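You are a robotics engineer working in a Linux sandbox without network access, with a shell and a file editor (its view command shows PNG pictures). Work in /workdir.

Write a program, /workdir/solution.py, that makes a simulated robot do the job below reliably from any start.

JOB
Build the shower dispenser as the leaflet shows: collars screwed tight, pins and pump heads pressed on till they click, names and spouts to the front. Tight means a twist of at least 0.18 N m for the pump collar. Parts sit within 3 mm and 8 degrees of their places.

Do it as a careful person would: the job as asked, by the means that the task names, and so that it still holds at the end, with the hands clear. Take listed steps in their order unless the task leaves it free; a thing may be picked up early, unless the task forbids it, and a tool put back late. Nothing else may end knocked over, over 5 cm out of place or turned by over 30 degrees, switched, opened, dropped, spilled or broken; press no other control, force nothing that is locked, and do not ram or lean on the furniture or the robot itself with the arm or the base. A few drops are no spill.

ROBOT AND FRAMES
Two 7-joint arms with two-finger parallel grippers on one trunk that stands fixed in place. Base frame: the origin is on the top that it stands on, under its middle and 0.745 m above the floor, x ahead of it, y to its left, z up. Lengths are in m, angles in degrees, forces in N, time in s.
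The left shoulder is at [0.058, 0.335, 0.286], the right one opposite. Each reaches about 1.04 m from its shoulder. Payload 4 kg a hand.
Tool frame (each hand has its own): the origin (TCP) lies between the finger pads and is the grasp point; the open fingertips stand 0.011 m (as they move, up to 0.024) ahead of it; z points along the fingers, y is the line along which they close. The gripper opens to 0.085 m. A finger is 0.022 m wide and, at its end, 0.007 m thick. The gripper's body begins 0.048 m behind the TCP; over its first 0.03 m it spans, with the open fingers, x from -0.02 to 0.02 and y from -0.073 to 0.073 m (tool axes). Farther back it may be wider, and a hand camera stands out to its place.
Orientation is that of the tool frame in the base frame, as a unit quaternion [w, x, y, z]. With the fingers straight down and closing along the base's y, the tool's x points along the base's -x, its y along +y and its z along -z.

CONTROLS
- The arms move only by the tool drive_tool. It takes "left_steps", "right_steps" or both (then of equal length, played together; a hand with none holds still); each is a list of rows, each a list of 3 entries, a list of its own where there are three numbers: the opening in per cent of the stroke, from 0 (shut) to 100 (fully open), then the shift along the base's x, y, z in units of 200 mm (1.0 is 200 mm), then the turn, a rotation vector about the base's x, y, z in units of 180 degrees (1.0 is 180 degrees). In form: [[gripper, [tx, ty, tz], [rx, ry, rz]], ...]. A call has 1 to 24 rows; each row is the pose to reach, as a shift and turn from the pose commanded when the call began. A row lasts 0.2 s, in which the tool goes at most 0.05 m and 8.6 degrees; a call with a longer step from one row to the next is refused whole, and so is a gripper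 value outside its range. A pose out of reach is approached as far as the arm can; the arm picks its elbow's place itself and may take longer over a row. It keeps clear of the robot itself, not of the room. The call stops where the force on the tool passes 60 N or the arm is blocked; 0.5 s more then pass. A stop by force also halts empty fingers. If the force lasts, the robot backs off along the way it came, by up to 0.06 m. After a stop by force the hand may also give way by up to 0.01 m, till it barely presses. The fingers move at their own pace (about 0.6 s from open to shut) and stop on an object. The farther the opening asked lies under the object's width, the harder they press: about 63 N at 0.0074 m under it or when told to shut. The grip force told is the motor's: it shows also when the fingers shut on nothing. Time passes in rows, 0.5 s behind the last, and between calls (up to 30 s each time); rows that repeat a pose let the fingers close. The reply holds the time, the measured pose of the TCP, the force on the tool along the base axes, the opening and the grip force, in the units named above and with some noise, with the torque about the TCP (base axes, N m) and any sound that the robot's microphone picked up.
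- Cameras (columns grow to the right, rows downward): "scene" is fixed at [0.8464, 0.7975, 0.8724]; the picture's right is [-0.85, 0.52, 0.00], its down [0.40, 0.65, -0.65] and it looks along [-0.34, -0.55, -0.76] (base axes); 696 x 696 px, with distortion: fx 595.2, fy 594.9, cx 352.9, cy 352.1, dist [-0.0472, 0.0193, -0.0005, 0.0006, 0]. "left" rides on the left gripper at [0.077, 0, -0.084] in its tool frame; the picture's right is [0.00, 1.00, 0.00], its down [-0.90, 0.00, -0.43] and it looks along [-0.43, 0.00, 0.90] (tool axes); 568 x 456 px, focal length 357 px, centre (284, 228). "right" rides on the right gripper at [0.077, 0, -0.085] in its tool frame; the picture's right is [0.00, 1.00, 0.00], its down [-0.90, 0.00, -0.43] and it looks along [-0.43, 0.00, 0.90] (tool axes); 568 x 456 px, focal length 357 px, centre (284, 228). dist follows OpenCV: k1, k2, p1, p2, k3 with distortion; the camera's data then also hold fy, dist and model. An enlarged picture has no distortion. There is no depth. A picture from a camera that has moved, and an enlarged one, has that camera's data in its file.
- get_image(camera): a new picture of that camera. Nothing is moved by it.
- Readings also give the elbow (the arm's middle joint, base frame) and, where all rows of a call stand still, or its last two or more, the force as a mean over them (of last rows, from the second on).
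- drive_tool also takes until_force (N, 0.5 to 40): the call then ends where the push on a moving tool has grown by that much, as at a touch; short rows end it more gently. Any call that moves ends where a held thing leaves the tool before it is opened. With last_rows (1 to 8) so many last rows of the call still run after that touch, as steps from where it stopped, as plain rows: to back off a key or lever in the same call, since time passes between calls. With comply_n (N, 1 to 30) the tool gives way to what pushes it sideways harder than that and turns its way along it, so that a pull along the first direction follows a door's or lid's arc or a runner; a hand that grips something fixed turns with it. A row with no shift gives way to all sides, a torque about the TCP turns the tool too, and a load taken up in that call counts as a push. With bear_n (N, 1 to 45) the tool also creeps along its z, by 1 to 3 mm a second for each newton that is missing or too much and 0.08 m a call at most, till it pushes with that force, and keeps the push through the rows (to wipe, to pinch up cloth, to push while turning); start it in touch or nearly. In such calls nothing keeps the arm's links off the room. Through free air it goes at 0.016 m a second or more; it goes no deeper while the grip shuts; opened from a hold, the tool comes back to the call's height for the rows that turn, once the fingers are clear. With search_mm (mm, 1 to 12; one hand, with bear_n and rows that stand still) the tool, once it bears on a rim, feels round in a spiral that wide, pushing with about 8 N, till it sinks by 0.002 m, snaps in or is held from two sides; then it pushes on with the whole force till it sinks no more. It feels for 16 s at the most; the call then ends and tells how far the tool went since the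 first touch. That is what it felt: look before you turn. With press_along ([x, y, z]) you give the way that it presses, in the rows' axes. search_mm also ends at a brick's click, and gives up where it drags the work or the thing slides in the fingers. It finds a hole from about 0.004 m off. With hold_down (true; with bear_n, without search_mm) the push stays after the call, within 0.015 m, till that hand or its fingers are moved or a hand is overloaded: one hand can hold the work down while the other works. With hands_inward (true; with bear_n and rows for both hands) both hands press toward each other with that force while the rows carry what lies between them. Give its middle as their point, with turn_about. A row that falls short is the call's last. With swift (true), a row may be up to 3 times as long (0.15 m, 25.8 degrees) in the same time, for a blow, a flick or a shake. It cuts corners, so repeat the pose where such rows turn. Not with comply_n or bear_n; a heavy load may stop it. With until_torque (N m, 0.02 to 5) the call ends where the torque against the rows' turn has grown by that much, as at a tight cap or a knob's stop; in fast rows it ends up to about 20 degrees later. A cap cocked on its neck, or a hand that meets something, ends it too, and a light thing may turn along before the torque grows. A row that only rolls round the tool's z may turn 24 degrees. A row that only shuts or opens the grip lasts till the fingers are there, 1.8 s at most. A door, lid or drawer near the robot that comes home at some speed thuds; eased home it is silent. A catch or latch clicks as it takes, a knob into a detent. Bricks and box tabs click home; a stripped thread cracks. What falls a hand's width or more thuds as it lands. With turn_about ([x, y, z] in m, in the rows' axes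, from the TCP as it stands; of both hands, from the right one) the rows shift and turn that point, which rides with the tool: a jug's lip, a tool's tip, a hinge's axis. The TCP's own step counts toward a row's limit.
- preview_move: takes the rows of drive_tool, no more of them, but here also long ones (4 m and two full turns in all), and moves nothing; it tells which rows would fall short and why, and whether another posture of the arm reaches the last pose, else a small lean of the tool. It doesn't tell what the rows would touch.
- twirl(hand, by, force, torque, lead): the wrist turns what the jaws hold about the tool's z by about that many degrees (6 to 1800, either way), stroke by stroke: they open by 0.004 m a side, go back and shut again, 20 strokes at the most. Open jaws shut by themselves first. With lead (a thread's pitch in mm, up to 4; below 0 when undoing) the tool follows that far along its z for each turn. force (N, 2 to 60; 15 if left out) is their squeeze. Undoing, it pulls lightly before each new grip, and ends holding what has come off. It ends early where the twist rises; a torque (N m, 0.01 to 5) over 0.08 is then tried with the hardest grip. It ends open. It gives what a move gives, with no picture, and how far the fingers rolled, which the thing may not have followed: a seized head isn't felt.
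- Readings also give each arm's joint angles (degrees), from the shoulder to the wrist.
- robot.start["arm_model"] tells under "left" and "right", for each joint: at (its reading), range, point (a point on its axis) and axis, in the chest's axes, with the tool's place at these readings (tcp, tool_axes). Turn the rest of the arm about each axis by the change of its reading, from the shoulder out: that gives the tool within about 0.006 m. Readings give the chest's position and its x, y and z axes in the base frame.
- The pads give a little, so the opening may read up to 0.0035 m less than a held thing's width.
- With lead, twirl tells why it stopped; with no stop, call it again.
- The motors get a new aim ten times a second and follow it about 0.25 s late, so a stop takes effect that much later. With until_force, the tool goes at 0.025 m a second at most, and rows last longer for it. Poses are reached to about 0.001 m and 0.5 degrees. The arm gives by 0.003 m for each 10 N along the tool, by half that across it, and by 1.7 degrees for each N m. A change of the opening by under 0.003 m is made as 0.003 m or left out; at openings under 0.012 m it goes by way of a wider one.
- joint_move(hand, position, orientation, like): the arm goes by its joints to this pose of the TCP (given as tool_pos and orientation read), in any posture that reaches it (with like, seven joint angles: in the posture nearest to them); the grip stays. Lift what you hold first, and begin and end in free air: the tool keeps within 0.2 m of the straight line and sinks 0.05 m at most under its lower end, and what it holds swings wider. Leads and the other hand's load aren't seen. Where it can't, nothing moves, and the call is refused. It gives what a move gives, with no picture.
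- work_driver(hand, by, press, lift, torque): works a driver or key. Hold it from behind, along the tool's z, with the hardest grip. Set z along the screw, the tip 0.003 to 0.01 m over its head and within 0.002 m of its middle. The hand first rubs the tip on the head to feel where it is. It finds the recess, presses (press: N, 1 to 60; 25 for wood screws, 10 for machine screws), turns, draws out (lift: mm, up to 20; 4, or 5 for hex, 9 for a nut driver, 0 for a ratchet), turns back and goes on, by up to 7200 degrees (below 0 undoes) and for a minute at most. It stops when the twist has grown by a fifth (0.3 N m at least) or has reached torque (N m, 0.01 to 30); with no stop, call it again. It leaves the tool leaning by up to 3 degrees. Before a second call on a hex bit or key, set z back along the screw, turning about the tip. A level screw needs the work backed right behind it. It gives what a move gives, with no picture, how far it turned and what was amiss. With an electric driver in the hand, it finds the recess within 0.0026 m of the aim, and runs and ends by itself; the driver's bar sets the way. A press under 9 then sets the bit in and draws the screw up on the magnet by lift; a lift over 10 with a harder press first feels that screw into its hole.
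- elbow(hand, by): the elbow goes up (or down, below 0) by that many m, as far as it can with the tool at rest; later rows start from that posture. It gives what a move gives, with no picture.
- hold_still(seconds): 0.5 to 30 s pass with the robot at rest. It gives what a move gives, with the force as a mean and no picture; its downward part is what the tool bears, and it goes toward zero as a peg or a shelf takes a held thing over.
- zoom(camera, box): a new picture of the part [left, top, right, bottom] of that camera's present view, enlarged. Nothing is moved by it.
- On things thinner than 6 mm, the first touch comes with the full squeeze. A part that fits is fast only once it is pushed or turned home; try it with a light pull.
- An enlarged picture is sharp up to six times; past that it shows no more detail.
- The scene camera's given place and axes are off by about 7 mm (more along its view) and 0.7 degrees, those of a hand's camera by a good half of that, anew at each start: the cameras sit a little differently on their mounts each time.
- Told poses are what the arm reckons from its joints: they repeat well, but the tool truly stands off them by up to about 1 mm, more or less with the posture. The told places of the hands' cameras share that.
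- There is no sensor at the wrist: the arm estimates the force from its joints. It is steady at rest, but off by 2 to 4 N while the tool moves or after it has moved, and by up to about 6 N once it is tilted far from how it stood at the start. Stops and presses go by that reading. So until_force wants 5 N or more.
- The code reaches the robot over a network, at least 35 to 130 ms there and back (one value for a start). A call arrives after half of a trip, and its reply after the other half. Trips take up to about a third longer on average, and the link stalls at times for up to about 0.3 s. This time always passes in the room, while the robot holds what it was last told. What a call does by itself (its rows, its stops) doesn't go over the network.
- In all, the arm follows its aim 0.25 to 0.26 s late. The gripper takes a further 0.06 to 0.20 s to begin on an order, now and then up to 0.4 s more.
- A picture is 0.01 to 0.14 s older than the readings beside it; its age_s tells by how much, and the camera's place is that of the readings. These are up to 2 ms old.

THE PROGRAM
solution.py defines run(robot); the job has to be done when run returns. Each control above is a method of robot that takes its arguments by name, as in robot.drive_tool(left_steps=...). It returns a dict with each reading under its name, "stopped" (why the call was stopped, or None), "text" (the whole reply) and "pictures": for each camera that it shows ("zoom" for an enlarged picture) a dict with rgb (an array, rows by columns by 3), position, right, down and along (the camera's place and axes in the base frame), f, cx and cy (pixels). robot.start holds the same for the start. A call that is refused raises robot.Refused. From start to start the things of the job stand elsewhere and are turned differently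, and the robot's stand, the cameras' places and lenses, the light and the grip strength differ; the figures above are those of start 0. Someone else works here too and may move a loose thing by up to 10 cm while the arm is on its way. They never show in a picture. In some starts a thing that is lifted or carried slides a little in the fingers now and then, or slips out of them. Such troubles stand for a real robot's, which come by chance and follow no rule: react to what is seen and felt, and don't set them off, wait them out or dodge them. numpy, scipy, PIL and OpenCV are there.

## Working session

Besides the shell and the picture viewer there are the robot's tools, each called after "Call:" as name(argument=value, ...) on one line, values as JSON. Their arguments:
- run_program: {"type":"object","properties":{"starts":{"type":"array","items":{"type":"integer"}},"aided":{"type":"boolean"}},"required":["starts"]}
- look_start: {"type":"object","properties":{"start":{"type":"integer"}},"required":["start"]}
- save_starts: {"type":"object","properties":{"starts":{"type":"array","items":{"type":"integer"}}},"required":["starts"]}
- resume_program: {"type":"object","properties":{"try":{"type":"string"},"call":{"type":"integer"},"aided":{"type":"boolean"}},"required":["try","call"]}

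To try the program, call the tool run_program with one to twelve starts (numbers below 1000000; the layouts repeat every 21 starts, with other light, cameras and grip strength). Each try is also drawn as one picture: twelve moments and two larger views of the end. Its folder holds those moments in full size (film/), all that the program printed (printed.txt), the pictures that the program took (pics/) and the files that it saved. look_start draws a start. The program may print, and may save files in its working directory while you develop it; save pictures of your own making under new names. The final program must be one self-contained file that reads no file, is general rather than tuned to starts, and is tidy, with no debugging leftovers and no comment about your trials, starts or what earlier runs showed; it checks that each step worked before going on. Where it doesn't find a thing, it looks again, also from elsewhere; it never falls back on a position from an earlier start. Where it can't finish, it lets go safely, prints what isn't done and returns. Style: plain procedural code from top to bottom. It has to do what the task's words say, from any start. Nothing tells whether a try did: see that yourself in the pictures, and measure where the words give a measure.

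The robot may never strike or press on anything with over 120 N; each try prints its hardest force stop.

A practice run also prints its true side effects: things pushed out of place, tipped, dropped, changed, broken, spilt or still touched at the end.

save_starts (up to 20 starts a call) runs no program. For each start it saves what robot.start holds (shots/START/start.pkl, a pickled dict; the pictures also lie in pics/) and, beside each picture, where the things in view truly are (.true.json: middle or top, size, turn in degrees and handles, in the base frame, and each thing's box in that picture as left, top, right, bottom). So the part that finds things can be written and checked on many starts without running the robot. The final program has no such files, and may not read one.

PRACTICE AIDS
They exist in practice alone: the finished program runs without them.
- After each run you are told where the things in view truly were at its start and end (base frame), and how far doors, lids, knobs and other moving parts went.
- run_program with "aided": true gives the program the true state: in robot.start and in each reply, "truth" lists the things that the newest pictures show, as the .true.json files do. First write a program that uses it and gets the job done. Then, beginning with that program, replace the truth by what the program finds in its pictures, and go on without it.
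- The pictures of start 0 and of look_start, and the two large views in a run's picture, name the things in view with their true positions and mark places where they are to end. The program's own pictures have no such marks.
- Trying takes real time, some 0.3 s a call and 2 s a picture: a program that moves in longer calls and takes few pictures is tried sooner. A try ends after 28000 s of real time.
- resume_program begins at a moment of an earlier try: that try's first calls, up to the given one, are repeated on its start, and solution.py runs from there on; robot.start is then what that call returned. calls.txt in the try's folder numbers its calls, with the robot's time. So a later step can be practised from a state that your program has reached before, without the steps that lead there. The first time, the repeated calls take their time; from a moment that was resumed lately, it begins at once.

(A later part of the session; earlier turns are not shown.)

```bash
cd /workdir; cat dev/p3b_search.py dev/p4_arm.py
```

```text
# ---------------------------------------------------------------- searching pictures

def ramp(value, low, high):
    return np.clip((value - low) / (high - low), 0, 1)


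def likeness(view, colour):
    """For each pixel, how much it looks like the colour, from 0 to 1."""
    if colour not in view['like']:
        R, G, B = (np.log(cv2.GaussianBlur(view['rgb'].astype(np.float32), (0, 0), 0.7) + 6) - np.float32(view['cast'])).transpose(2, 0, 1)
        light, tint = (R + G + B) / 3, cv2.GaussianBlur(G - (R + B) / 2, (0, 0), 1)
        plain = 1 - ramp(np.maximum(np.abs(R - B - 0.1), 2 * np.abs(tint)), 0.35, 0.55)
        mat_light, mat_tint = np.median(light), 0.09
        if len(view['mat']) > 60:
            lights, tints = sample(light, view['mat']), sample(tint, view['mat'])
            mat_tint = np.clip(np.percentile(tints, 60), 0.03, 0.15)
            mat_light = np.percentile(lights[np.argsort(np.abs(tints - mat_tint))[:len(tints) // 3]], 65)
        grey = plain * ramp(mat_tint - tint, 0.03, 0.065)
        view['like'][colour] = dict(
            green=lambda: ramp(np.minimum(G - R, G - B), 0.14, 0.32),
            blue=lambda: ramp(np.minimum(B - R - 0.1, B - G + 0.05), 0.1, 0.3),
            orange=lambda: ramp(np.minimum(R - G, G - B), 0.18, 0.3),
            wood=lambda: ramp(np.minimum(R - G, (G - B) / 2), 0.08, 0.15),
            red=lambda: ramp(np.minimum(R + B - 2 * G, R - G - 0.1), 0.15, 0.4),
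            black=lambda: np.maximum(plain * ramp(mat_light - light, 0.35, 0.7), grey * ramp(mat_light - light, -0.25, -0.05)),
            white=lambda: np.maximum(ramp(mat_tint - tint, 0.03, 0.065) * ramp(light - mat_light, -0.2, 0.05), ramp(light - mat_light, 0.25, 0.45)),
            mat=lambda: plain * ramp(cv2.GaussianBlur(tint, (0, 0), 2) - np.median(tint), 0.02, 0.05),
            chrome=lambda: np.maximum(ramp(mat_tint - tint, 0.03, 0.065), ramp(light - mat_light, 0.25, 0.45)), paper=lambda: plain)[colour]().astype(np.float32)
    return view['like'][colour]


OUTLINED = ('green', 'blue', 'orange', 'wood', 'red', 'black', 'mat')


def silhouette(view, colour):
    """A view in which the outlines of things of the colour stand out over all other edges."""
    if colour in OUTLINED and 'outlined ' + colour not in view['like']:
        view['like']['outlined ' + colour] = np.dstack([0.15 * view['soft'], 80 * likeness(view, colour)])
    return dict(view, soft=view['like'].get('outlined ' + colour, view['soft']))


def evidence(view, colour, pixels):
    """Maps over a grid of pixels: for 16 outward ways of an outline, then for 8 ways of an inner edge."""
    spacing = np.linalg.norm(np.diff(pixels[len(pixels) // 2], axis=0), axis=1)[len(pixels) // 2]
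    h, w = view['rgb'].shape[:2]
    lo = np.clip(pixels.reshape(-1, 2).min(0).astype(int) - 8, 0, [w - 2, h - 2])
    hi = np.clip(pixels.reshape(-1, 2).max(0).astype(int) + 8, lo + 2, [w, h])
    crop = np.dstack([view['soft'][lo[1]:hi[1], lo[0]:hi[0]], likeness(view, colour)[lo[1]:hi[1], lo[0]:hi[0]]])
    flat = sample(cv2.GaussianBlur(crop, (0, 0), float(np.clip(0.4 * spacing, 0.1, 8))), pixels - lo)
    gx, gy = (cv2.Sobel(flat, cv2.CV_32F, 1 - k, k, scale=1 / 8) for k in (0, 1))
    xx, xy, yy = ((a[..., :3] * b[..., :3]).sum(2) for a, b in ((gx, gx), (gx, gy), (gy, gy)))
    maps = np.zeros((24,) + xx.shape, np.float32)
    for k in range(8):
        c, s = float(np.cos(k * np.pi / 8)), float(np.sin(k * np.pi / 8))
        power = np.maximum(c * c * xx + 2 * c * s * xy + s * s * yy, 0)
        edge = ramp(np.sqrt(power) - 1.3 * np.sqrt(np.maximum(xx + yy - power, 0)), 1, 9)
        maps[16 + k] = maps[k] = maps[8 + k] = edge
        if colour in OUTLINED:
            fall = -3.5 * (c * gx[..., 3] + s * gy[..., 3])
            maps[k], maps[8 + k] = (0.5 * edge + 0.5 * np.clip(sign * fall, 0, 1) for sign in (1, -1))
    maps = np.array([0.6 * cv2.blur(cv2.dilate(m, np.ones((3, 3))), (3, 3)) + 0.4 * m for m in maps])
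    maps[:, ~in_picture(view, pixels)] = 0.15
    return maps


def about_z(yaws):
    return [turn('z', yaw) for yaw in yaws]


def search(view, body, colour, pose, turns, centre, radius, others=(), fineness=55):
    """The best place within radius of centre for a shape that lies as in pose and takes one of the turns about its core: (score, pose)."""
    eye, middle = camera(view)[:3, 3], apply(pose, body['core'])
    size = float(np.linalg.norm(body['hi'] - body['lo']))
    step = max(size / fineness, 1.0, radius / 40)
    n = int((radius * 1.2 + 1.3 * np.linalg.norm(body['P'] - body['core'], axis=1).max()) / step) + 3
    x, y = np.meshgrid(centre[0] + step * np.arange(-n, n + 1), centre[1] + step * np.arange(-n, n + 1))
    places = np.stack([x, y, np.full(x.shape, middle[2])], -1)
    pixels = project(view, places)
    aside, spread = np.maximum(np.abs(x - centre[0]), np.abs(y - centre[1])), max(int(0.08 * size / step), 4)
    like = (sample(likeness(view, colour), pixels) > 0.6) & in_picture(view, pixels) & (aside <= radius + spread * step)
    if like.any():
        like[like] = ~covered(view, places[like] + [0, 0, 3], others, -2)
    free = (cv2.dilate(like.astype(np.uint8), np.ones((2 * spread + 1,) * 2)) > 0) & (aside <= radius)
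    for solids, T in others if free.any() else ():
        local = apply(inverse(T), places[free])
        if depth_in(bounds(solids), local).max(initial=0) > 0:
            free[free] = ~filled(solids, local)
    if not free.any():
        return 0.0, None
    maps = evidence(view, colour, pixels)
    offsets = ((places[free, :2] - centre[:2]) / step).astype(np.float32)
    best = 0.0, None
    for turned in turns:
        T = shift(centre[0], centre[1], middle[2]) @ turned @ shift(*-middle) @ pose
        local, tangent, across, outline, _ = seen_edges(body, apply(inverse(T), eye), len(body['P']) // 260 + 1)
        X = apply(T, np.stack([local, local + 0.1 * tangent, local + 0.1 * across]))
        stretch = (eye[2] - middle[2]) / np.maximum(eye[2] - X[..., 2:], 1)
        at, ahead, beside = eye[:2] + stretch * (X[..., :2] - eye[:2])
        normal = (ahead - at)[:, ::-1] * [-1, 1]
        normal *= np.sign(((beside - at) * normal).sum(1))[:, None]
        way = np.round(np.arctan2(normal[:, 1], normal[:, 0]) * 8 / np.pi).astype(np.int32) % 16
        cells = ((at - centre[:2]) / step + n + 0.5).astype(np.float32)[:, :, None] + stretch[0].astype(np.float32)[:, :, None] * offsets.T
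        cells = np.clip(cells, 0, 2 * n).astype(np.int32)
        index = (np.where(outline, way, 16 + way % 8)[:, None] * (2 * n + 1) + cells[:, 1]) * (2 * n + 1) + cells[:, 0]
        weight = np.where(outline, 1.0, 0.6).astype(np.float32)
        score = weight @ maps.take(index) / max(weight.sum(), 1)
        if score.max() > best[0]:
            best = float(score.max()), shift(*offsets[score.argmax()] * step, 0) @ T
    return best


def share_shown(view, body, T, others):
    """What share of the edges that a shape turns to a camera is in its picture and not hidden."""
    return len(edge_points(view, body, T, others)[0]) / max(len(seen_edges(body, apply(inverse(T), camera(view)[:3, 3]))[0]), 1)


def agreement(view, body, colour, T, others=()):
    """How well a shape at T agrees with a view, from 0 to 1."""
    X, pixels, normal, outline, _ = edge_points(view, body, T, others)
    if len(X) < 10:
        return 0.0
    scale = view['f'] / np.median(np.linalg.norm(X - camera(view)[:3, 3], axis=1))
    along = normal[:, ::-1] * [-1, 1]

    def slope(at, way):
        return np.linalg.norm(sum(sample(view['soft'], at + way + k * along) - sample(view['soft'], at - way + k * along) for k in (-1, 1)), axis=1) / 4

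    slack = max(0.4 * scale, 0.7)
    spots = [pixels + k * slack * normal for k in (-1, -0.5, 0, 0.5, 1)]
    edge = ramp(np.max([slope(at, normal) - 1.3 * slope(at, along) for at in spots], 0), 1, 5)
    score = np.average(edge, weights=np.where(outline, 1, 0.5) * fair_shares(normal))
    if colour in OUTLINED and outline.mean() > 0.2:
        inside, outside = (sample(likeness(view, colour), pixels[outline] + k * max(1.2 * scale, 1.8) * normal[outline]).mean() for k in SIDES)
        score *= ramp(inside, 0.05, 0.45) * (1 - 0.4 * ramp(outside - inside, -0.2, 0))
    return float(score)
# ---------------------------------------------------------------- the arms

HANDS = ('left', 'right')
SWIVELS = np.arange(-60, 61, 12)
STATE = {}
ARMS = {}


def command(name, **arguments):
    reply = getattr(STATE['robot'], name)(**arguments)
    STATE['clicks'] += 'snap' in str(reply.get('heard')) or 'click' in str(reply.get('heard'))
    if 'time_s' in reply:
        STATE.update(reply=reply, steady=name == 'hold_still')
    return reply


def tool(hand):
    w, x, y, z = STATE['reply'][hand + '_orientation']
    return frame(np.array(STATE['reply'][hand + '_tool_pos']) * 1000, Rotation.from_quat([x, y, z, w]).as_matrix())


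def joints(hand):
    return np.array(STATE['reply'][hand + '_joint angles'], float)


def width(hand):
    return STATE['reply'][hand + '_gripper_width'] * 1000


def forward(hand, q):
    """Tool frames, joint points and joint axes for rows of joint angles."""
    arm, q = ARMS[hand], np.atleast_2d(q)
    R, p = np.tile(np.eye(3), (len(q), 1, 1)), np.zeros((len(q), 3))
    points, axes = [], []
    for point, axis, change in zip(arm['point'], arm['axis'], np.radians(q - arm['at']).T):
        points.append(R @ point + p)
        axes.append(R @ axis)
        K = np.cross(np.eye(3), axis)
        R = R @ (np.eye(3) + np.sin(change)[:, None, None] * K + (1 - np.cos(change))[:, None, None] * (K @ K))
        p = points[-1] - R @ point
    T = np.tile(np.eye(4), (len(q), 1, 1))
    T[:, :3, :3], T[:, :3, 3] = R, p
    return T @ arm['tool'], np.stack(points, 1), np.stack(axes, 1)


def read_arms(start):
    """Take over the arms' models, and the lengths and senses that they have when stretched upright."""
    chest = frame(np.array(start['chest position']) * 1000, np.array(start['chest axes']).T)
    for hand in HANDS:
        model = start['arm_model'][hand]
        rot = Rotation.from_matrix(np.array(model['tool_axes']).T).as_matrix()
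        arm = ARMS[hand] = dict(at=np.array(model['at']), range=np.array(model['range']), axis=unit(np.array(model['axis']) @ chest[:3, :3].T),
                                point=apply(chest, np.array(model['point']) * 1000), tool=chest @ frame(np.array(model['tcp']) * 1000, rot))
        T, points, axes = (a[0] for a in forward(hand, np.zeros(7)))
        arm.update(shoulder=np.r_[points[0, :2], points[1, 2]], lengths=np.diff([points[1, 2], points[3, 2], points[5, 2], T[2, 3]]),
                   sense=np.sign(axes[np.arange(7), [2, 1, 2, 1, 2, 1, 2]]), upright=T[:3, :3], aim=tool(hand), opening=STROKE)


def settle(hand, q, T, rounds=3):
    """The joint angles nearest to the rows of q that put the tool at T."""
    for _ in range(rounds):
        now, points, axes = forward(hand, q)
        spin = Rotation.from_matrix(T[:3, :3] @ now[:, :3, :3].transpose(0, 2, 1)).as_rotvec()
        error = np.concatenate([T[:3, 3] - now[:, :3, 3], spin * 300], 1)
        J = np.concatenate([np.cross(axes, now[:, None, :3, 3] - points), axes * 300], 2)
        q = q + np.degrees(J @ np.linalg.solve(J.transpose(0, 2, 1) @ J + 25 * np.eye(6), error[..., None]))[..., 0]
    return q


def room(hand, q):
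    """How far the nearest joint is from its limit."""
    limits = ARMS[hand]['range']
    return np.minimum(q - limits[:, 0], limits[:, 1] - q).min(-1)


def zyz(R):
    outer = np.arctan2(R[:, 1, 2], R[:, 0, 2])
    middle = np.arccos(np.clip(R[:, 2, 2], -1, 1))
    both = np.arctan2(R[:, 1, 0] - R[:, 0, 1], R[:, 0, 0] + R[:, 1, 1])
    angles = np.degrees(np.column_stack([outer, middle, both - outer]))
    return angles, angles * [1, -1, 1] + [180, 0, 180]


def postures(hand, T):
    """Elbow-up joint angles that reach T, with a cost for each, the cheapest first."""
    arm = ARMS[hand]
    upper, lower, last = arm['lengths']
    reach = T[:3, 3] - last * T[:3, 2] - arm['shoulder']
    far, along = np.linalg.norm(reach), unit(reach)
    if not upper - lower + 50 < far < upper + lower - 8:
        return np.zeros((0, 7)), np.zeros(0)
    side = unit(np.cross([0, 0, 1], along))
    swivel = np.radians(SWIVELS)[:, None]
    out = np.cos(swivel) * np.cross(along, side) + np.sin(swivel) * side
    lift = np.arccos((upper ** 2 + far ** 2 - lower ** 2) / (2 * upper * far))
    bend = 180 - np.degrees(np.arccos((upper ** 2 + lower ** 2 - far ** 2) / (2 * upper * lower)))
    z, y = np.cos(lift) * along + np.sin(lift) * out, np.cross(out, along)
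    R = np.stack([np.cross(y, z), y, z], 2)
    wrists = zyz((R @ turn('y', bend)[:3, :3]).transpose(0, 2, 1) @ T[:3, :3] @ arm['upright'].T)
    q = np.vstack([np.column_stack([s, np.full(len(s), bend), w]) for s in zyz(R) for w in wrists])
    q, swivel = wrap(q * arm['sense']), np.tile(SWIVELS, 4)
    ok = (room(hand, q) > 0) & (np.abs(q[:, 2]) < 110)
    if not ok.any():
        return np.zeros((0, 7)), np.zeros(0)
    q, swivel = settle(hand, q[ok], T), swivel[ok]
    spare = room(hand, q)
    cost = (swivel / 40) ** 2 + (np.maximum(35 - spare, 0) / 18) ** 2 + (np.maximum(25 - np.abs(q[:, 5]), 0) / 12) ** 2 + (q[:, 4] / 150) ** 2
    near = np.linalg.norm(apply(T, lattice([0], [0], (0, -100, -200)))[:, :2] - arm['shoulder'][:2], axis=1).min()
    cost += (max(45 - bend, 0) / 16) ** 2 + (max(240 - near, 0) / 25) ** 2
    order = [i for i in np.argsort(cost) if spare[i] > 4]
    return q[order], cost[order]
```

```bash
cd /workdir; cp solution.py dev/clean_v4.py; cp dev/p*.py /tmp/dev_v4/; grep -n "log(\|open(" solution.py | grep -v "np.log" | head
```

```text
(no output)
```

Call:
run_program(starts=[200,201,202,203,204,205,206,207,208,209,210,211], aided=false)

```text
start 200: the program ran to its end; ended at 2239 s after 1307 calls; force stops 0; side effects: none; picture: runs/036_start200/film.png
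truly, at the start (base frame, m): refill bottle middle [0.18, -0.075, 0.064], turned 57.0 degrees; name plate middle [0.301, -0.272, 0.027], turned 45.0 degrees; dosing pump middle [0.52, 0.237, 0.078], turned 45.0 degrees; refill bottle middle [0.125, -0.131, 0.064], turned 65.0 degrees; name plate middle [0.417, -0.156, 0.027], turned 45.0 degrees; dosing pump middle [0.578, 0.295, 0.078], turned 45.0 degrees; refill bottle middle [0.266, 0.006, 0.064], turned -160.0 degrees; name plate middle [0.359, -0.214, 0.027], turned 45.0 degrees; dosing pump middle [0.636, 0.353, 0.078], turned 45.0 degrees; locking bar middle [0.53, -0.021, 0.025], turned 45.0 degrees; drip trough middle [0.26, -0.119, 0.02], turned 45.0 degrees; drip grid middle [0.313, -0.171, 0.023], turned 45.0 degrees; pump collar middle [0.566, 0.191, 0.022], turned 45.0 degrees; pump head middle [0.621, 0.135, 0.021], turned 45.0 degrees; pump collar middle [0.624, 0.249, 0.022], turned 45.0 degrees; pump head middle [0.679, 0.193, 0.021], turned 45.0 degrees
truly, at the end (base frame, m): refill bottle middle [0.377, 0.045, 0.07], turned 135.0 degrees; name plate middle [0.397, 0.023, 0.039], turned 45.0 degrees; dosing pump middle [0.464, 0.132, 0.091], turned 45.0 degrees; refill bottle middle [0.42, 0.088, 0.07], turned 135.0 degrees; name plate middle [0.441, 0.067, 0.039], turned 45.0 degrees; dosing pump middle [0.42, 0.088, 0.091], turned 15.0 degrees; refill bottle middle [0.463, 0.132, 0.07], turned -135.0 degrees; name plate middle [0.485, 0.111, 0.039], turned 44.0 degrees; dosing pump middle [0.377, 0.045, 0.091], turned -15.0 degrees; locking bar middle [0.42, 0.088, 0.104], turned 45.0 degrees; drip trough middle [0.462, 0.045, 0.026], turned 45.0 degrees; drip grid middle [0.462,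 0.045, 0.032], turned 45.0 degrees; pump collar middle [0.566, 0.191, 0.022], turned 45.0 degrees; pump head middle [0.621, 0.135, 0.021], turned 45.0 degrees; pump collar middle [0.379, 0.048, 0.143], turned -26.0 degrees; pump head middle [0.679, 0.193, 0.021], turned 45.0 degrees
Not done: collar of the green bottle, collar of the orange bottle, collar of the blue bottle, head of the green bottle, head of the orange bottle, head of the blue bottle

start 201: the program ran to its end; ended at 1415 s after 882 calls; force stops 0; side effects: none; picture: runs/036_start201/film.png
truly, at the start (base frame, m): refill bottle middle [0.214, -0.069, 0.064], turned 45.0 degrees; name plate middle [0.301, -0.272, 0.027], turned 45.0 degrees; dosing pump middle [0.52, 0.237, 0.078], turned 45.0 degrees; refill bottle middle [0.152, -0.107, 0.064], turned -168.0 degrees; name plate middle [0.417, -0.156, 0.027], turned 45.0 degrees; dosing pump middle [0.578, 0.295, 0.078], turned 45.0 degrees; refill bottle middle [0.257, 0.01, 0.064], turned -140.0 degrees; name plate middle [0.359, -0.214, 0.027], turned 45.0 degrees; dosing pump middle [0.636, 0.353, 0.078], turned 45.0 degrees; locking bar middle [0.53, -0.021, 0.025], turned 45.0 degrees; drip trough middle [0.26, -0.119, 0.02], turned 45.0 degrees; drip grid middle [0.313, -0.171, 0.023], turned 45.0 degrees; pump collar middle [0.566, 0.191, 0.022], turned 45.0 degrees; pump head middle [0.621, 0.135, 0.021], turned 45.0 degrees; pump collar middle [0.608, 0.242, 0.022], turned 10.0 degrees; pump head middle [0.679, 0.193, 0.021], turned 45.0 degrees
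truly, at the end (base frame, m): refill bottle middle [0.377, 0.045, 0.07], turned 45.0 degrees; name plate middle [0.399, 0.024, 0.039], turned 45.0 degrees; dosing pump middle [0.466, 0.132, 0.09], turned 39.0 degrees; refill bottle middle [0.422, 0.089, 0.07], turned -136.0 degrees; name plate middle [0.443, 0.068, 0.039], turned 45.0 degrees; dosing pump middle [0.422, 0.089, 0.09], turned 10.0 degrees; refill bottle middle [0.466, 0.132, 0.07], turned -136.0 degrees; name plate middle [0.486, 0.111, 0.039], turned 45.0 degrees; dosing pump middle [0.377, 0.044, 0.09], turned 14.0 degrees; locking bar middle [0.422, 0.089, 0.104], turned 45.0 degrees; drip trough middle [0.463, 0.045, 0.026], turned -135.0 degrees; drip grid middle [0.464, 0.045, 0.032], turned 45.0 degrees; pump collar middle [0.377, 0.045, 0.117], turned 7.0 degrees; pump head middle [0.479, 0.119, 0.153], turned 44.0 degrees; pump collar middle [0.466, 0.132, 0.117], turned -2.0 degrees; pump head middle [0.39, 0.031, 0.154], turned 45.0 degrees
The dispenser is built.

start 202: the program ran to its end; ended at 1451 s after 966 calls; force stops 0; side effects: none; picture: runs/036_start202/film.png
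truly, at the start (base frame, m): refill bottle middle [0.25, -0.104, 0.064], turned 45.0 degrees; name plate middle [0.337, -0.307, 0.027], turned 45.0 degrees; dosing pump middle [0.555, 0.202, 0.078], turned 45.0 degrees; refill bottle middle [0.044, -0.172, 0.022], turned -108.0 degrees; name plate middle [0.453, -0.191, 0.027], turned 45.0 degrees; dosing pump middle [0.613, 0.26, 0.078], turned 45.0 degrees; refill bottle middle [0.308, -0.046, 0.064], turned 45.0 degrees; name plate middle [0.395, -0.249, 0.027], turned 45.0 degrees; dosing pump middle [0.671, 0.317, 0.078], turned 45.0 degrees; locking bar middle [0.566, -0.057, 0.025], turned 45.0 degrees; drip trough middle [0.296, -0.154, 0.02], turned 45.0 degrees; drip grid middle [0.348, -0.206, 0.023], turned 45.0 degrees; pump collar middle [0.601, 0.156, 0.022], turned 45.0 degrees; pump head middle [0.653, 0.098, 0.021], turned -46.0 degrees; pump collar middle [0.659, 0.214, 0.022], turned 45.0 degrees; pump head middle [0.715, 0.158, 0.021], turned 45.0 degrees
truly, at the end (base frame, m): refill bottle middle [0.412, 0.009, 0.07], turned 45.0 degrees; name plate middle [0.434, -0.013, 0.039], turned 45.0 degrees; dosing pump middle [0.412, 0.008, 0.09], turned 20.0 degrees; refill bottle middle [0.456, 0.053, 0.07], turned 136.0 degrees; name plate middle [0.478, 0.031, 0.039], turned 45.0 degrees; dosing pump middle [0.456, 0.053, 0.09], turned 21.0 degrees; refill bottle middle [0.501, 0.097, 0.07], turned 45.0 degrees; name plate middle [0.521, 0.075, 0.039], turned 45.0 degrees; dosing pump middle [0.501, 0.096, 0.09], turned -12.0 degrees; locking bar middle [0.457, 0.052, 0.104], turned 45.0 degrees; drip trough middle [0.499, 0.01, 0.026], turned 45.0 degrees; drip grid middle [0.5, 0.009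, 0.032], turned 45.0 degrees; pump collar middle [0.501, 0.097, 0.117], turned 30.0 degrees; pump head middle [0.515, 0.083, 0.152], turned 45.0 degrees; pump collar middle [0.456, 0.053, 0.117], turned -2.0 degrees; pump head middle [0.469, 0.04, 0.153], turned 44.0 degrees
The dispenser is built.

start 203: the program ran to its end; ended at 1484 s after 960 calls; force stops 0; side effects: none; picture: runs/036_start203/film.png
truly, at the start (base frame, m): refill bottle middle [0.487, -0.253, 0.022], turned -13.0 degrees; name plate middle [0.655, -0.129, 0.027], turned 90.0 degrees; dosing pump middle [0.45, 0.385, 0.078], turned 90.0 degrees; refill bottle middle [0.329, -0.157, 0.022], turned -97.0 degrees; name plate middle [0.655, 0.035, 0.027], turned 90.0 degrees; dosing pump middle [0.45, 0.467, 0.078], turned 90.0 degrees; refill bottle middle [0.421, 0.046, 0.064], turned -143.0 degrees; name plate middle [0.655, -0.047, 0.027], turned 90.0 degrees; dosing pump middle [0.45, 0.549, 0.078], turned 90.0 degrees; locking bar middle [0.64, 0.21, 0.025], turned 90.0 degrees; drip trough middle [0.518, -0.05, 0.02], turned 90.0 degrees; drip grid middle [0.592, -0.05, 0.023], turned 90.0 degrees; pump collar middle [0.502, 0.404, 0.022], turned 154.0 degrees; pump head middle [0.594, 0.385, 0.021], turned 90.0 degrees; pump collar middle [0.515, 0.467, 0.022], turned 90.0 degrees; pump head middle [0.594, 0.467, 0.021], turned 90.0 degrees
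truly, at the end (base frame, m): refill bottle middle [0.484, 0.149, 0.07], turned -180.0 degrees; name plate middle [0.515, 0.148, 0.039], turned 90.0 degrees; dosing pump middle [0.485, 0.148, 0.09], turned 31.0 degrees; refill bottle middle [0.484, 0.211, 0.07], turned 0.0 degrees; name plate middle [0.515, 0.21, 0.039], turned 89.0 degrees; dosing pump middle [0.485, 0.211, 0.09], turned 11.0 degrees; refill bottle middle [0.484, 0.273, 0.07], turned -90.0 degrees; name plate middle [0.514, 0.273, 0.039], turned 90.0 degrees; dosing pump middle [0.484, 0.273, 0.09], turned 36.0 degrees; locking bar middle [0.485, 0.211, 0.104], turned 90.0 degrees; drip trough middle [0.545, 0.211, 0.026], turned 90.0 degrees; drip grid middle [0.544, 0.212, 0.032], turned 90.0 degrees; pump collar middle [0.484, 0.273, 0.117], turned 140.0 degrees; pump head middle [0.503, 0.148, 0.153], turned 90.0 degrees; pump collar middle [0.484, 0.149, 0.117], turned 47.0 degrees; pump head middle [0.503, 0.273, 0.153], turned 90.0 degrees
The dispenser is built.

start 204: the program ran to its end; ended at 1260 s after 823 calls; force stops 0; side effects: none; picture: runs/036_start204/film.png
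truly, at the start (base frame, m): refill bottle middle [0.431, -0.03, 0.064], turned -19.0 degrees; name plate middle [0.655, -0.129, 0.027], turned 90.0 degrees; dosing pump middle [0.45, 0.385, 0.078], turned 90.0 degrees; refill bottle middle [0.422, -0.148, 0.064], turned 161.0 degrees; name plate middle [0.655, 0.035, 0.027], turned 90.0 degrees; dosing pump middle [0.45, 0.467, 0.078], turned 90.0 degrees; refill bottle middle [0.45, 0.035, 0.064], turned 90.0 degrees; name plate middle [0.655, -0.047, 0.027], turned 90.0 degrees; dosing pump middle [0.45, 0.549, 0.078], turned 90.0 degrees; locking bar middle [0.64, 0.21, 0.025], turned 90.0 degrees; drip trough middle [0.518, -0.05, 0.02], turned 90.0 degrees; drip grid middle [0.599, -0.067, 0.023], turned -86.0 degrees; pump collar middle [0.529, 0.367, 0.022], turned 133.0 degrees; pump head middle [0.594, 0.385, 0.021], turned 90.0 degrees; pump collar middle [0.515, 0.467, 0.022], turned 90.0 degrees; pump head middle [0.594, 0.467, 0.021], turned 90.0 degrees
truly, at the end (base frame, m): refill bottle middle [0.485, 0.148, 0.07], turned -1.0 degrees; name plate middle [0.515, 0.148, 0.039], turned 89.0 degrees; dosing pump middle [0.484, 0.211, 0.09], turned 87.0 degrees; refill bottle middle [0.484, 0.21, 0.07], turned 180.0 degrees; name plate middle [0.515, 0.211, 0.039], turned 90.0 degrees; dosing pump middle [0.484, 0.148, 0.09], turned 58.0 degrees; refill bottle middle [0.485, 0.273, 0.07], turned 90.0 degrees; name plate middle [0.515, 0.272, 0.039], turned 90.0 degrees; dosing pump middle [0.485, 0.272, 0.09], turned 102.0 degrees; locking bar middle [0.485, 0.21, 0.104], turned 90.0 degrees; drip trough middle [0.545, 0.211, 0.026], turned 90.0 degrees; drip grid middle [0.546, 0.211, 0.032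], turned -90.0 degrees; pump collar middle [0.484, 0.21, 0.117], turned 92.0 degrees; pump head middle [0.504, 0.272, 0.153], turned 89.0 degrees; pump collar middle [0.485, 0.148, 0.117], turned 74.0 degrees; pump head middle [0.503, 0.211, 0.153], turned 89.0 degrees
The dispenser is built.

start 205: the program ran to its end; ended at 1338 s after 835 calls; force stops 0; side effects: none; picture: runs/036_start205/film.png
truly, at the start (base frame, m): refill bottle middle [0.25, -0.104, 0.064], turned 45.0 degrees; name plate middle [0.337, -0.307, 0.027], turned 45.0 degrees; dosing pump middle [0.555, 0.202, 0.078], turned 45.0 degrees; refill bottle middle [0.148, -0.174, 0.064], turned 136.0 degrees; name plate middle [0.453, -0.191, 0.027], turned 45.0 degrees; dosing pump middle [0.613, 0.26, 0.078], turned 45.0 degrees; refill bottle middle [0.32, 0.013, 0.064], turned 146.0 degrees; name plate middle [0.395, -0.249, 0.027], turned 45.0 degrees; dosing pump middle [0.671, 0.317, 0.078], turned 45.0 degrees; locking bar middle [0.566, -0.057, 0.025], turned 45.0 degrees; drip trough middle [0.296, -0.154, 0.02], turned 45.0 degrees; drip grid middle [0.348, -0.206, 0.023], turned 45.0 degrees; pump collar middle [0.601, 0.156, 0.022], turned 45.0 degrees; pump head middle [0.663, 0.116, 0.021], turned -122.0 degrees; pump collar middle [0.676, 0.206, 0.022], turned 141.0 degrees; pump head middle [0.715, 0.158, 0.021], turned 45.0 degrees
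truly, at the end (base frame, m): refill bottle middle [0.412, 0.01, 0.07], turned 45.0 degrees; name plate middle [0.434, -0.011, 0.039], turned 45.0 degrees; dosing pump middle [0.5, 0.097, 0.09], turned 35.0 degrees; refill bottle middle [0.457, 0.054, 0.07], turned 135.0 degrees; name plate middle [0.477, 0.032, 0.039], turned 45.0 degrees; dosing pump middle [0.412, 0.01, 0.09], turned -29.0 degrees; refill bottle middle [0.5, 0.098, 0.07], turned 135.0 degrees; name plate middle [0.521, 0.076, 0.039], turned 45.0 degrees; dosing pump middle [0.456, 0.055, 0.09], turned -16.0 degrees; locking bar middle [0.457, 0.053, 0.104], turned 45.0 degrees; drip trough middle [0.499, 0.011, 0.026], turned 45.0 degrees; drip grid middle [0.499, 0.01, 0.032], turned 45.0 degrees; pump collar middle [0.412, 0.01, 0.117], turned 4.0 degrees; pump head middle [0.47, 0.042, 0.153], turned 45.0 degrees; pump collar middle [0.5, 0.098, 0.117], turned 127.0 degrees; pump head middle [0.514, 0.084, 0.153], turned 45.0 degrees
The dispenser is built.

start 206: the program ran to its end; ended at 1485 s after 898 calls; force stops 0; side effects: none; picture: runs/036_start206/film.png
truly, at the start (base frame, m): refill bottle middle [0.45, -0.047, 0.064], turned 90.0 degrees; name plate middle [0.655, -0.129, 0.027], turned 90.0 degrees; dosing pump middle [0.45, 0.385, 0.078], turned 90.0 degrees; refill bottle middle [0.434, -0.16, 0.064], turned 161.0 degrees; name plate middle [0.655, 0.035, 0.027], turned 90.0 degrees; dosing pump middle [0.45, 0.467, 0.078], turned 90.0 degrees; refill bottle middle [0.45, 0.035, 0.064], turned 90.0 degrees; name plate middle [0.655, -0.047, 0.027], turned 90.0 degrees; dosing pump middle [0.45, 0.549, 0.078], turned 90.0 degrees;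 locking bar middle [0.64, 0.21, 0.025], turned 90.0 degrees; drip trough middle [0.532, -0.121, 0.02], turned 89.0 degrees; drip grid middle [0.592, -0.05, 0.023], turned 90.0 degrees; pump collar middle [0.515, 0.385, 0.022], turned 90.0 degrees; pump head middle [0.594, 0.385, 0.021], turned 90.0 degrees; pump collar middle [0.507, 0.453, 0.022], turned 1.0 degrees; pump head middle [0.594, 0.467, 0.021], turned 90.0 degrees
truly, at the end (base frame, m): refill bottle middle [0.486, 0.148, 0.07], turned 90.0 degrees; name plate middle [0.516, 0.147, 0.039], turned 90.0 degrees; dosing pump middle [0.486, 0.209, 0.09], turned 60.0 degrees; refill bottle middle [0.486, 0.21, 0.07], turned -180.0 degrees; name plate middle [0.515, 0.21, 0.039], turned 90.0 degrees; dosing pump middle [0.486, 0.149, 0.09], turned 29.0 degrees; refill bottle middle [0.485, 0.272, 0.07], turned 90.0 degrees; name plate middle [0.515, 0.271, 0.039], turned 90.0 degrees; dosing pump middle [0.486, 0.271, 0.09], turned 58.0 degrees; locking bar middle [0.485, 0.209, 0.104], turned 90.0 degrees; drip trough middle [0.546, 0.21, 0.026], turned -90.0 degrees; drip grid middle [0.546, 0.211, 0.032], turned 90.0 degrees; pump collar middle [0.486, 0.21, 0.117], turned 45.0 degrees; pump head middle [0.505, 0.21, 0.153], turned 90.0 degrees; pump collar middle [0.485, 0.272, 0.117], turned -41.0 degrees; pump head middle [0.504, 0.149, 0.153], turned 90.0 degrees
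The dispenser is built.

start 207: the program ran to its end; ended at 1427 s after 931 calls; force stops 0; side effects: none; picture: runs/036_start207/film.png
truly, at the start (base frame, m): refill bottle middle [0.44, -0.122, 0.064], turned -81.0 degrees; name plate middle [0.655, -0.129, 0.027], turned 90.0 degrees; dosing pump middle [0.45, 0.385, 0.078], turned 90.0 degrees; refill bottle middle [0.613, -0.251, 0.022], turned -142.0 degrees; name plate middle [0.655, 0.035, 0.027], turned 90.0 degrees; dosing pump middle [0.45, 0.467, 0.078], turned 90.0 degrees; refill bottle middle [0.416, 0.155, 0.064], turned 166.0 degrees; name plate middle [0.655, -0.047, 0.027], turned 90.0 degrees; dosing pump middle [0.45, 0.549, 0.078], turned 90.0 degrees; locking bar middle [0.64, 0.21, 0.025], turned 90.0 degrees; drip trough middle [0.518, -0.05, 0.02], turned 90.0 degrees; drip grid middle [0.592, -0.05, 0.023], turned 90.0 degrees; pump collar middle [0.495, 0.392, 0.022], turned -96.0 degrees; pump head middle [0.61, 0.392, 0.021], turned 78.0 degrees; pump collar middle [0.515, 0.467, 0.022], turned 90.0 degrees; pump head middle [0.594, 0.467, 0.021], turned 90.0 degrees
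truly, at the end (base frame, m): refill bottle middle [0.485, 0.147, 0.07], turned 0.0 degrees; name plate middle [0.515, 0.147, 0.039], turned 90.0 degrees; dosing pump middle [0.485, 0.271, 0.09], turned 62.0 degrees; refill bottle middle [0.484, 0.21, 0.07], turned 90.0 degrees; name plate middle [0.515, 0.209, 0.039], turned 90.0 degrees; dosing pump middle [0.484, 0.209, 0.09], turned 62.0 degrees; refill bottle middle [0.484, 0.271, 0.07], turned -90.0 degrees; name plate middle [0.515, 0.272, 0.039], turned 90.0 degrees; dosing pump middle [0.485, 0.146, 0.09], turned 61.0 degrees; locking bar middle [0.485, 0.209, 0.104], turned 90.0 degrees; drip trough middle [0.544, 0.209, 0.026], turned 90.0 degrees; drip grid middle [0.544, 0.209, 0.032], turned 90.0 degrees; pump collar middle [0.484, 0.271, 0.117], turned -135.0 degrees; pump head middle [0.504, 0.271, 0.153], turned 90.0 degrees; pump collar middle [0.484, 0.21, 0.117], turned 47.0 degrees; pump head middle [0.504, 0.146, 0.153], turned 89.0 degrees
The dispenser is built.

start 208: the program ran to its end; ended at 1336 s after 985 calls; force stops 0; side effects: none; picture: runs/036_start208/film.png
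truly, at the start (base frame, m): refill bottle middle [0.221, -0.055, 0.064], turned -30.0 degrees; name plate middle [0.301, -0.272, 0.027], turned 45.0 degrees; dosing pump middle [0.52, 0.237, 0.078], turned 45.0 degrees; refill bottle middle [0.127, -0.112, 0.064], turned 134.0 degrees; name plate middle [0.417, -0.156, 0.027], turned 45.0 degrees; dosing pump middle [0.578, 0.295, 0.078], turned 45.0 degrees; refill bottle middle [0.272, -0.011, 0.064], turned 45.0 degrees; name plate middle [0.359, -0.214, 0.027], turned 45.0 degrees; dosing pump middle [0.636, 0.353, 0.078], turned 45.0 degrees; locking bar middle [0.53, -0.021, 0.025], turned 45.0 degrees; drip trough middle [0.26, -0.119, 0.02], turned 45.0 degrees; drip grid middle [0.313, -0.171, 0.023], turned 45.0 degrees; pump collar middle [0.566, 0.191, 0.022], turned 45.0 degrees; pump head middle [0.621, 0.135, 0.021], turned 45.0 degrees; pump collar middle [0.616, 0.26, 0.022], turned 57.0 degrees; pump head middle [0.679, 0.193, 0.021], turned 45.0 degrees
truly, at the end (base frame, m): refill bottle middle [0.377, 0.046, 0.07], turned -45.0 degrees; name plate middle [0.399, 0.024, 0.039], turned 45.0 degrees; dosing pump middle [0.465, 0.132, 0.09], turned 48.0 degrees; refill bottle middle [0.42, 0.089, 0.07], turned 135.0 degrees; name plate middle [0.442, 0.068, 0.039], turned 45.0 degrees; dosing pump middle [0.377, 0.046, 0.09], turned 20.0 degrees; refill bottle middle [0.466, 0.133, 0.07], turned 45.0 degrees; name plate middle [0.486, 0.111, 0.039], turned 45.0 degrees; dosing pump middle [0.42, 0.089, 0.09], turned 14.0 degrees; locking bar middle [0.422, 0.089, 0.104], turned 44.0 degrees; drip trough middle [0.463, 0.045, 0.026], turned 45.0 degrees; drip grid middle [0.463, 0.046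, 0.032], turned 45.0 degrees; pump collar middle [0.42, 0.089, 0.117], turned 30.0 degrees; pump head middle [0.478, 0.119, 0.153], turned 45.0 degrees; pump collar middle [0.466, 0.133, 0.117], turned 41.0 degrees; pump head middle [0.433, 0.075, 0.153], turned 45.0 degrees
The dispenser is built.

start 209: the program ran to its end; ended at 1391 s after 902 calls; force stops 0; side effects: none; picture: runs/036_start209/film.png
truly, at the start (base frame, m): refill bottle middle [0.194, -0.079, 0.064], turned -145.0 degrees; name plate middle [0.301, -0.272, 0.027], turned 45.0 degrees; dosing pump middle [0.52, 0.237, 0.078], turned 45.0 degrees; refill bottle middle [0.004, -0.101, 0.022], turned -116.0 degrees; name plate middle [0.417, -0.156, 0.027], turned 45.0 degrees; dosing pump middle [0.578, 0.295, 0.078], turned 45.0 degrees; refill bottle middle [0.272, -0.011, 0.064], turned 45.0 degrees; name plate middle [0.359, -0.214, 0.027], turned 45.0 degrees; dosing pump middle [0.636, 0.353, 0.078], turned 45.0 degrees; locking bar middle [0.53, -0.021, 0.025], turned 45.0 degrees; drip trough middle [0.26, -0.119, 0.02], turned 45.0 degrees; drip grid middle [0.313, -0.171, 0.023], turned 45.0 degrees; pump collar middle [0.572, 0.179, 0.022], turned -4.0 degrees; pump head middle [0.621, 0.135, 0.021], turned 45.0 degrees; pump collar middle [0.624, 0.249, 0.022], turned 45.0 degrees; pump head middle [0.661, 0.21, 0.021], turned 138.0 degrees
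truly, at the end (base frame, m): refill bottle middle [0.376, 0.045, 0.07], turned -135.0 degrees; name plate middle [0.398, 0.023, 0.039], turned 45.0 degrees; dosing pump middle [0.376, 0.044, 0.09], turned 43.0 degrees; refill bottle middle [0.42, 0.089, 0.07], turned 135.0 degrees; name plate middle [0.442, 0.067, 0.039], turned 45.0 degrees; dosing pump middle [0.465, 0.132, 0.09], turned 9.0 degrees; refill bottle middle [0.464, 0.132, 0.07], turned 45.0 degrees; name plate middle [0.485, 0.112, 0.039], turned 45.0 degrees; dosing pump middle [0.42, 0.089, 0.09], turned 45.0 degrees; locking bar middle [0.421, 0.088, 0.104], turned 45.0 degrees; drip trough middle [0.463, 0.046, 0.026], turned 45.0 degrees; drip grid middle [0.463, 0.046, 0.032], turned 45.0 degrees; pump collar middle [0.464, 0.132, 0.117], turned -16.0 degrees; pump head middle [0.433, 0.076, 0.153], turned 45.0 degrees; pump collar middle [0.42, 0.089, 0.117], turned -1.0 degrees; pump head middle [0.478, 0.119, 0.153], turned 45.0 degrees
The dispenser is built.

start 210: the program ran to its end; ended at 1222 s after 801 calls; force stops 0; side effects: none; picture: runs/036_start210/film.png
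truly, at the start (base frame, m): refill bottle middle [0.4, 0.018, 0.064], turned 21.0 degrees; name plate middle [0.605, -0.079, 0.027], turned 90.0 degrees; dosing pump middle [0.4, 0.435, 0.078], turned 90.0 degrees; refill bottle middle [0.427, -0.202, 0.022], turned -21.0 degrees; name plate middle [0.605, 0.085, 0.027], turned 90.0 degrees; dosing pump middle [0.4, 0.517, 0.078], turned 90.0 degrees; refill bottle middle [0.4, 0.085, 0.064], turned 90.0 degrees; name plate middle [0.605, 0.003, 0.027], turned 90.0 degrees; dosing pump middle [0.4, 0.599, 0.078], turned 90.0 degrees; locking bar middle [0.59, 0.26, 0.025], turned 90.0 degrees; drip trough middle [0.468, 0.0, 0.02], turned 90.0 degrees; drip grid middle [0.572, -0.016, 0.023], turned -90.0 degrees; pump collar middle [0.482, 0.44, 0.022], turned -175.0 degrees; pump head middle [0.544, 0.435, 0.021], turned 90.0 degrees; pump collar middle [0.465, 0.517, 0.022], turned 90.0 degrees; pump head middle [0.544, 0.517, 0.021], turned 90.0 degrees
truly, at the end (base frame, m): refill bottle middle [0.435, 0.198, 0.07], turned 0.0 degrees; name plate middle [0.466, 0.197, 0.039], turned 90.0 degrees; dosing pump middle [0.436, 0.26, 0.09], turned 60.0 degrees; refill bottle middle [0.435, 0.26, 0.07], turned -180.0 degrees; name plate middle [0.466, 0.26, 0.039], turned 90.0 degrees; dosing pump middle [0.436, 0.322, 0.09], turned 59.0 degrees; refill bottle middle [0.435, 0.322, 0.07], turned 90.0 degrees; name plate middle [0.465, 0.322, 0.039], turned 90.0 degrees; dosing pump middle [0.435, 0.198, 0.09], turned 2.0 degrees; locking bar middle [0.436, 0.26, 0.104], turned 90.0 degrees; drip trough middle [0.496, 0.26, 0.026], turned 90.0 degrees; drip grid middle [0.496, 0.26, 0.032], turned -91.0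 degrees; pump collar middle [0.435, 0.198, 0.117], turned 110.0 degrees; pump head middle [0.454, 0.198, 0.153], turned 90.0 degrees; pump collar middle [0.435, 0.322, 0.117], turned 44.0 degrees; pump head middle [0.454, 0.26, 0.153], turned 91.0 degrees
The dispenser is built.

start 211: the program ran to its end; ended at 1368 s after 871 calls; force stops 0; side effects: none; picture: runs/036_start211/film.png
truly, at the start (base frame, m): refill bottle middle [0.45, -0.047, 0.064], turned 90.0 degrees; name plate middle [0.655, -0.129, 0.027], turned 90.0 degrees; dosing pump middle [0.45, 0.385, 0.078], turned 90.0 degrees; refill bottle middle [0.486, -0.249, 0.022], turned -24.0 degrees; name plate middle [0.655, 0.035, 0.027], turned 90.0 degrees; dosing pump middle [0.45, 0.467, 0.078], turned 90.0 degrees; refill bottle middle [0.45, 0.035, 0.064], turned 90.0 degrees; name plate middle [0.655, -0.047, 0.027], turned 90.0 degrees; dosing pump middle [0.45, 0.549, 0.078], turned 90.0 degrees; locking bar middle [0.64, 0.21, 0.025], turned 90.0 degrees; drip trough middle [0.518, -0.05, 0.02], turned 90.0 degrees; drip grid middle [0.592, -0.05, 0.023], turned 90.0 degrees; pump collar middle [0.515, 0.385, 0.022], turned 90.0 degrees; pump head middle [0.594, 0.385, 0.021], turned 90.0 degrees; pump collar middle [0.497, 0.464, 0.022], turned -174.0 degrees; pump head middle [0.594, 0.467, 0.021], turned 90.0 degrees
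truly, at the end (base frame, m): refill bottle middle [0.485, 0.147, 0.07], turned 90.0 degrees; name plate middle [0.515, 0.148, 0.039], turned 90.0 degrees; dosing pump middle [0.484, 0.272, 0.09], turned 63.0 degrees; refill bottle middle [0.484, 0.209, 0.07], turned -179.0 degrees; name plate middle [0.515, 0.209, 0.039], turned 90.0 degrees; dosing pump middle [0.484, 0.209, 0.09], turned 35.0 degrees; refill bottle middle [0.484, 0.272, 0.07], turned 90.0 degrees; name plate middle [0.515, 0.272, 0.039], turned 90.0 degrees; dosing pump middle [0.484, 0.148, 0.09], turned 1.0 degrees; locking bar middle [0.485, 0.21, 0.104], turned 90.0 degrees; drip trough middle [0.544, 0.21, 0.026], turned 90.0 degrees; drip grid middle [0.544, 0.211, 0.032], turned 90.0 degrees; pump collar middle [0.484, 0.272, 0.117], turned 77.0 degrees; pump head middle [0.502, 0.273, 0.153], turned 91.0 degrees; pump collar middle [0.485, 0.147, 0.117], turned 110.0 degrees; pump head middle [0.503, 0.21, 0.153], turned 91.0 degrees
The dispenser is built.
```

```bash
cd /workdir; cat dev/pm.py; ls runs/036_start200 runs/036_start200/pics | head -20; sed -n '1,5p' runs/036_start200/calls.txt; grep -n "twirl" runs/036_start200/calls.txt | head -3; awk '$1>=640' runs/036_start200/calls.txt | grep -v "zoom\|hold_still" | cut -c1-140 | head -150
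```

```text
"""pm.py RUN first last [cols scale]: montage of the program's own pictures (by order in pics/, negative from the end)"""
import sys,glob,re,cv2,numpy as np
fs=sorted(glob.glob('/workdir/runs/%s/pics/*_zoom.png'%sys.argv[1]),key=lambda f:int(f.split('/')[-1].split('_')[0]))
zs=[l.split()[0] for l in open('/workdir/runs/%s/calls.txt'%sys.argv[1]) if l.strip().endswith('zoom')]
a,b=int(sys.argv[2]),int(sys.argv[3]);cols=int(sys.argv[4]) if len(sys.argv)>4 else 4;sc=float(sys.argv[5]) if len(sys.argv)>5 else .6
ims=[]
for f,z in zip(fs[::-1],zs[::-1]):
    if a<=int(z)<=b:
        im=cv2.resize(cv2.imread(f),(int(568*sc),int(456*sc)),interpolation=cv2.INTER_AREA);cv2.putText(im,z,(4,16),0,.55,(0,255,255),2);ims.insert(0,im)
h,w=ims[0].shape[:2];M=np.zeros((h*-(-len(ims)//cols),w*cols,3),'u1')
for k,i in enumerate(ims):M[k//cols*h:k//cols*h+h,k%cols*w:k%cols*w+w]=i
cv2.imwrite('/workdir/m.png',M);print(len(fs),len(zs),len(ims))
runs/036_start200:
calls.txt
film
film.png
pics
printed.txt
solution.py

runs/036_start200/pics:
000_left.json
000_left.png
000_right.json
000_right.png
000_scene.json
000_scene.png
007_zoom.json
007_zoom.png
010_zoom.json
010_zoom.png
014_zoom.json
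1 1.0 s drive_tool
2 2.2 s drive_tool
3 10.3 s joint_move
4 11.5 s drive_tool
5 12.6 s hold_still
640 926.7 s drive_tool
641 927.9 s drive_tool
645 930.3 s drive_tool
648 933.8 s drive_tool
649 935.9 s joint_move
652 938.2 s drive_tool
655 940.4 s drive_tool
658 945.5 s drive_tool
661 948.8 s drive_tool
662 950.0 s drive_tool
663 951.2 s drive_tool
664 952.6 s drive_tool
665 953.6 s drive_tool
666 956.3 s joint_move
670 959.6 s drive_tool
671 965.0 s drive_tool
672 966.0 s drive_tool
673 967.0 s drive_tool
674 968.2 s drive_tool
675 969.2 s drive_tool
679 971.6 s drive_tool
682 974.9 s drive_tool
683 977.5 s joint_move
687 981.4 s drive_tool
690 984.6 s drive_tool
691 985.8 s drive_tool
692 987.1 s drive_tool
693 988.5 s drive_tool
694 989.4 s drive_tool
695 991.6 s joint_move
699 994.9 s drive_tool
700 1000.3 s drive_tool
701 1001.3 s drive_tool
702 1002.5 s drive_tool
703 1003.7 s drive_tool
704 1004.7 s drive_tool
708 1007.1 s drive_tool
711 1010.3 s drive_tool
712 1012.2 s joint_move
716 1016.2 s drive_tool
719 1019.5 s drive_tool
720 1020.5 s drive_tool
721 1021.7 s drive_tool
722 1023.3 s drive_tool
723 1024.2 s drive_tool
724 1025.8 s joint_move
728 1029.0 s drive_tool
729 1034.4 s drive_tool
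730 1035.4 s drive_tool
731 1036.6 s drive_tool
732 1037.6 s drive_tool
733 1038.6 s drive_tool
737 1041.0 s drive_tool
740 1044.4 s drive_tool
741 1046.2 s joint_move
742 1047.4 s drive_tool
746 1051.4 s drive_tool
749 1054.7 s drive_tool
750 1056.4 s drive_tool
751 1057.6 s drive_tool
752 1058.4 s drive_tool
753 1059.9 s drive_tool
754 1062.5 s joint_move
758 1066.9 s joint_move
762 1070.4 s drive_tool
763 1072.9 s joint_move
764 1075.3 s joint_move
765 1077.8 s joint_move
766 1080.2 s joint_move
767 1081.0 s drive_tool
771 1084.5 s drive_tool
772 1087.7 s drive_tool
773 1088.7 s drive_tool
774 1089.9 s drive_tool
775 1090.9 s drive_tool
776 1092.1 s drive_tool
777 1093.2 s drive_tool
778 1096.1 s joint_move
779 1096.9 s drive_tool
783 1099.3 s drive_tool
786 1104.2 s joint_move
790 1106.6 s drive_tool
793 1113.0 s joint_move
797 1115.5 s drive_tool
802 1119.4 s drive_tool
805 1123.8 s drive_tool
806 1126.1 s joint_move
810 1128.5 s drive_tool
813 1132.2 s drive_tool
830 1155.6 s joint_move
831 1158.0 s joint_move
856 1218.8 s joint_move
857 1221.8 s joint_move
860 1224.2 s drive_tool
863 1227.1 s drive_tool
875 1251.0 s joint_move
876 1253.3 s joint_move
907 1341.2 s joint_move
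908 1343.5 s joint_move
909 1344.7 s drive_tool
919 1375.1 s drive_tool
920 1378.6 s joint_move
921 1379.6 s drive_tool
924 1382.0 s drive_tool
927 1384.9 s drive_tool
938 1410.3 s drive_tool
939 1413.2 s joint_move
940 1416.0 s joint_move
971 1503.1 s joint_move
972 1504.3 s drive_tool
1001 1563.2 s joint_move
1028 1625.7 s joint_move
1029 1626.7 s drive_tool
1032 1629.0 s drive_tool
1035 1631.3 s drive_tool
1046 1657.0 s drive_tool
1047 1660.5 s joint_move
1048 1661.5 s drive_tool
1051 1663.8 s drive_tool
1054 1666.0 s drive_tool
1062 1686.1 s drive_tool
1063 1690.6 s joint_move
1064 1695.0 s joint_move
1096 1781.1 s joint_move
1097 1783.2 s joint_move
1124 1841.5 s joint_move
1149 1894.2 s joint_move
1180 1958.5 s joint_move
1200 1992.0 s joint_move
1208 2011.0 s drive_tool
1209 2017.0 s joint_move
1210 2018.0 s drive_tool
1213 2021.1 s drive_tool
1216 2023.3 s drive_tool
1225 2050.6 s drive_tool
1226 2057.1 s joint_move
1227 2058.1 s drive_tool
1228 2059.3 s drive_tool
1231 2061.6 s drive_tool
1234 2063.8 s drive_tool
1243 2084.6 s drive_tool
1244 2087.6 s joint_move
1245 2090.8 s joint_move
1278 2178.7 s joint_move
1279 2180.8 s joint_move
1306 2236.8 s joint_move
1307 2239.1 s joint_move
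```

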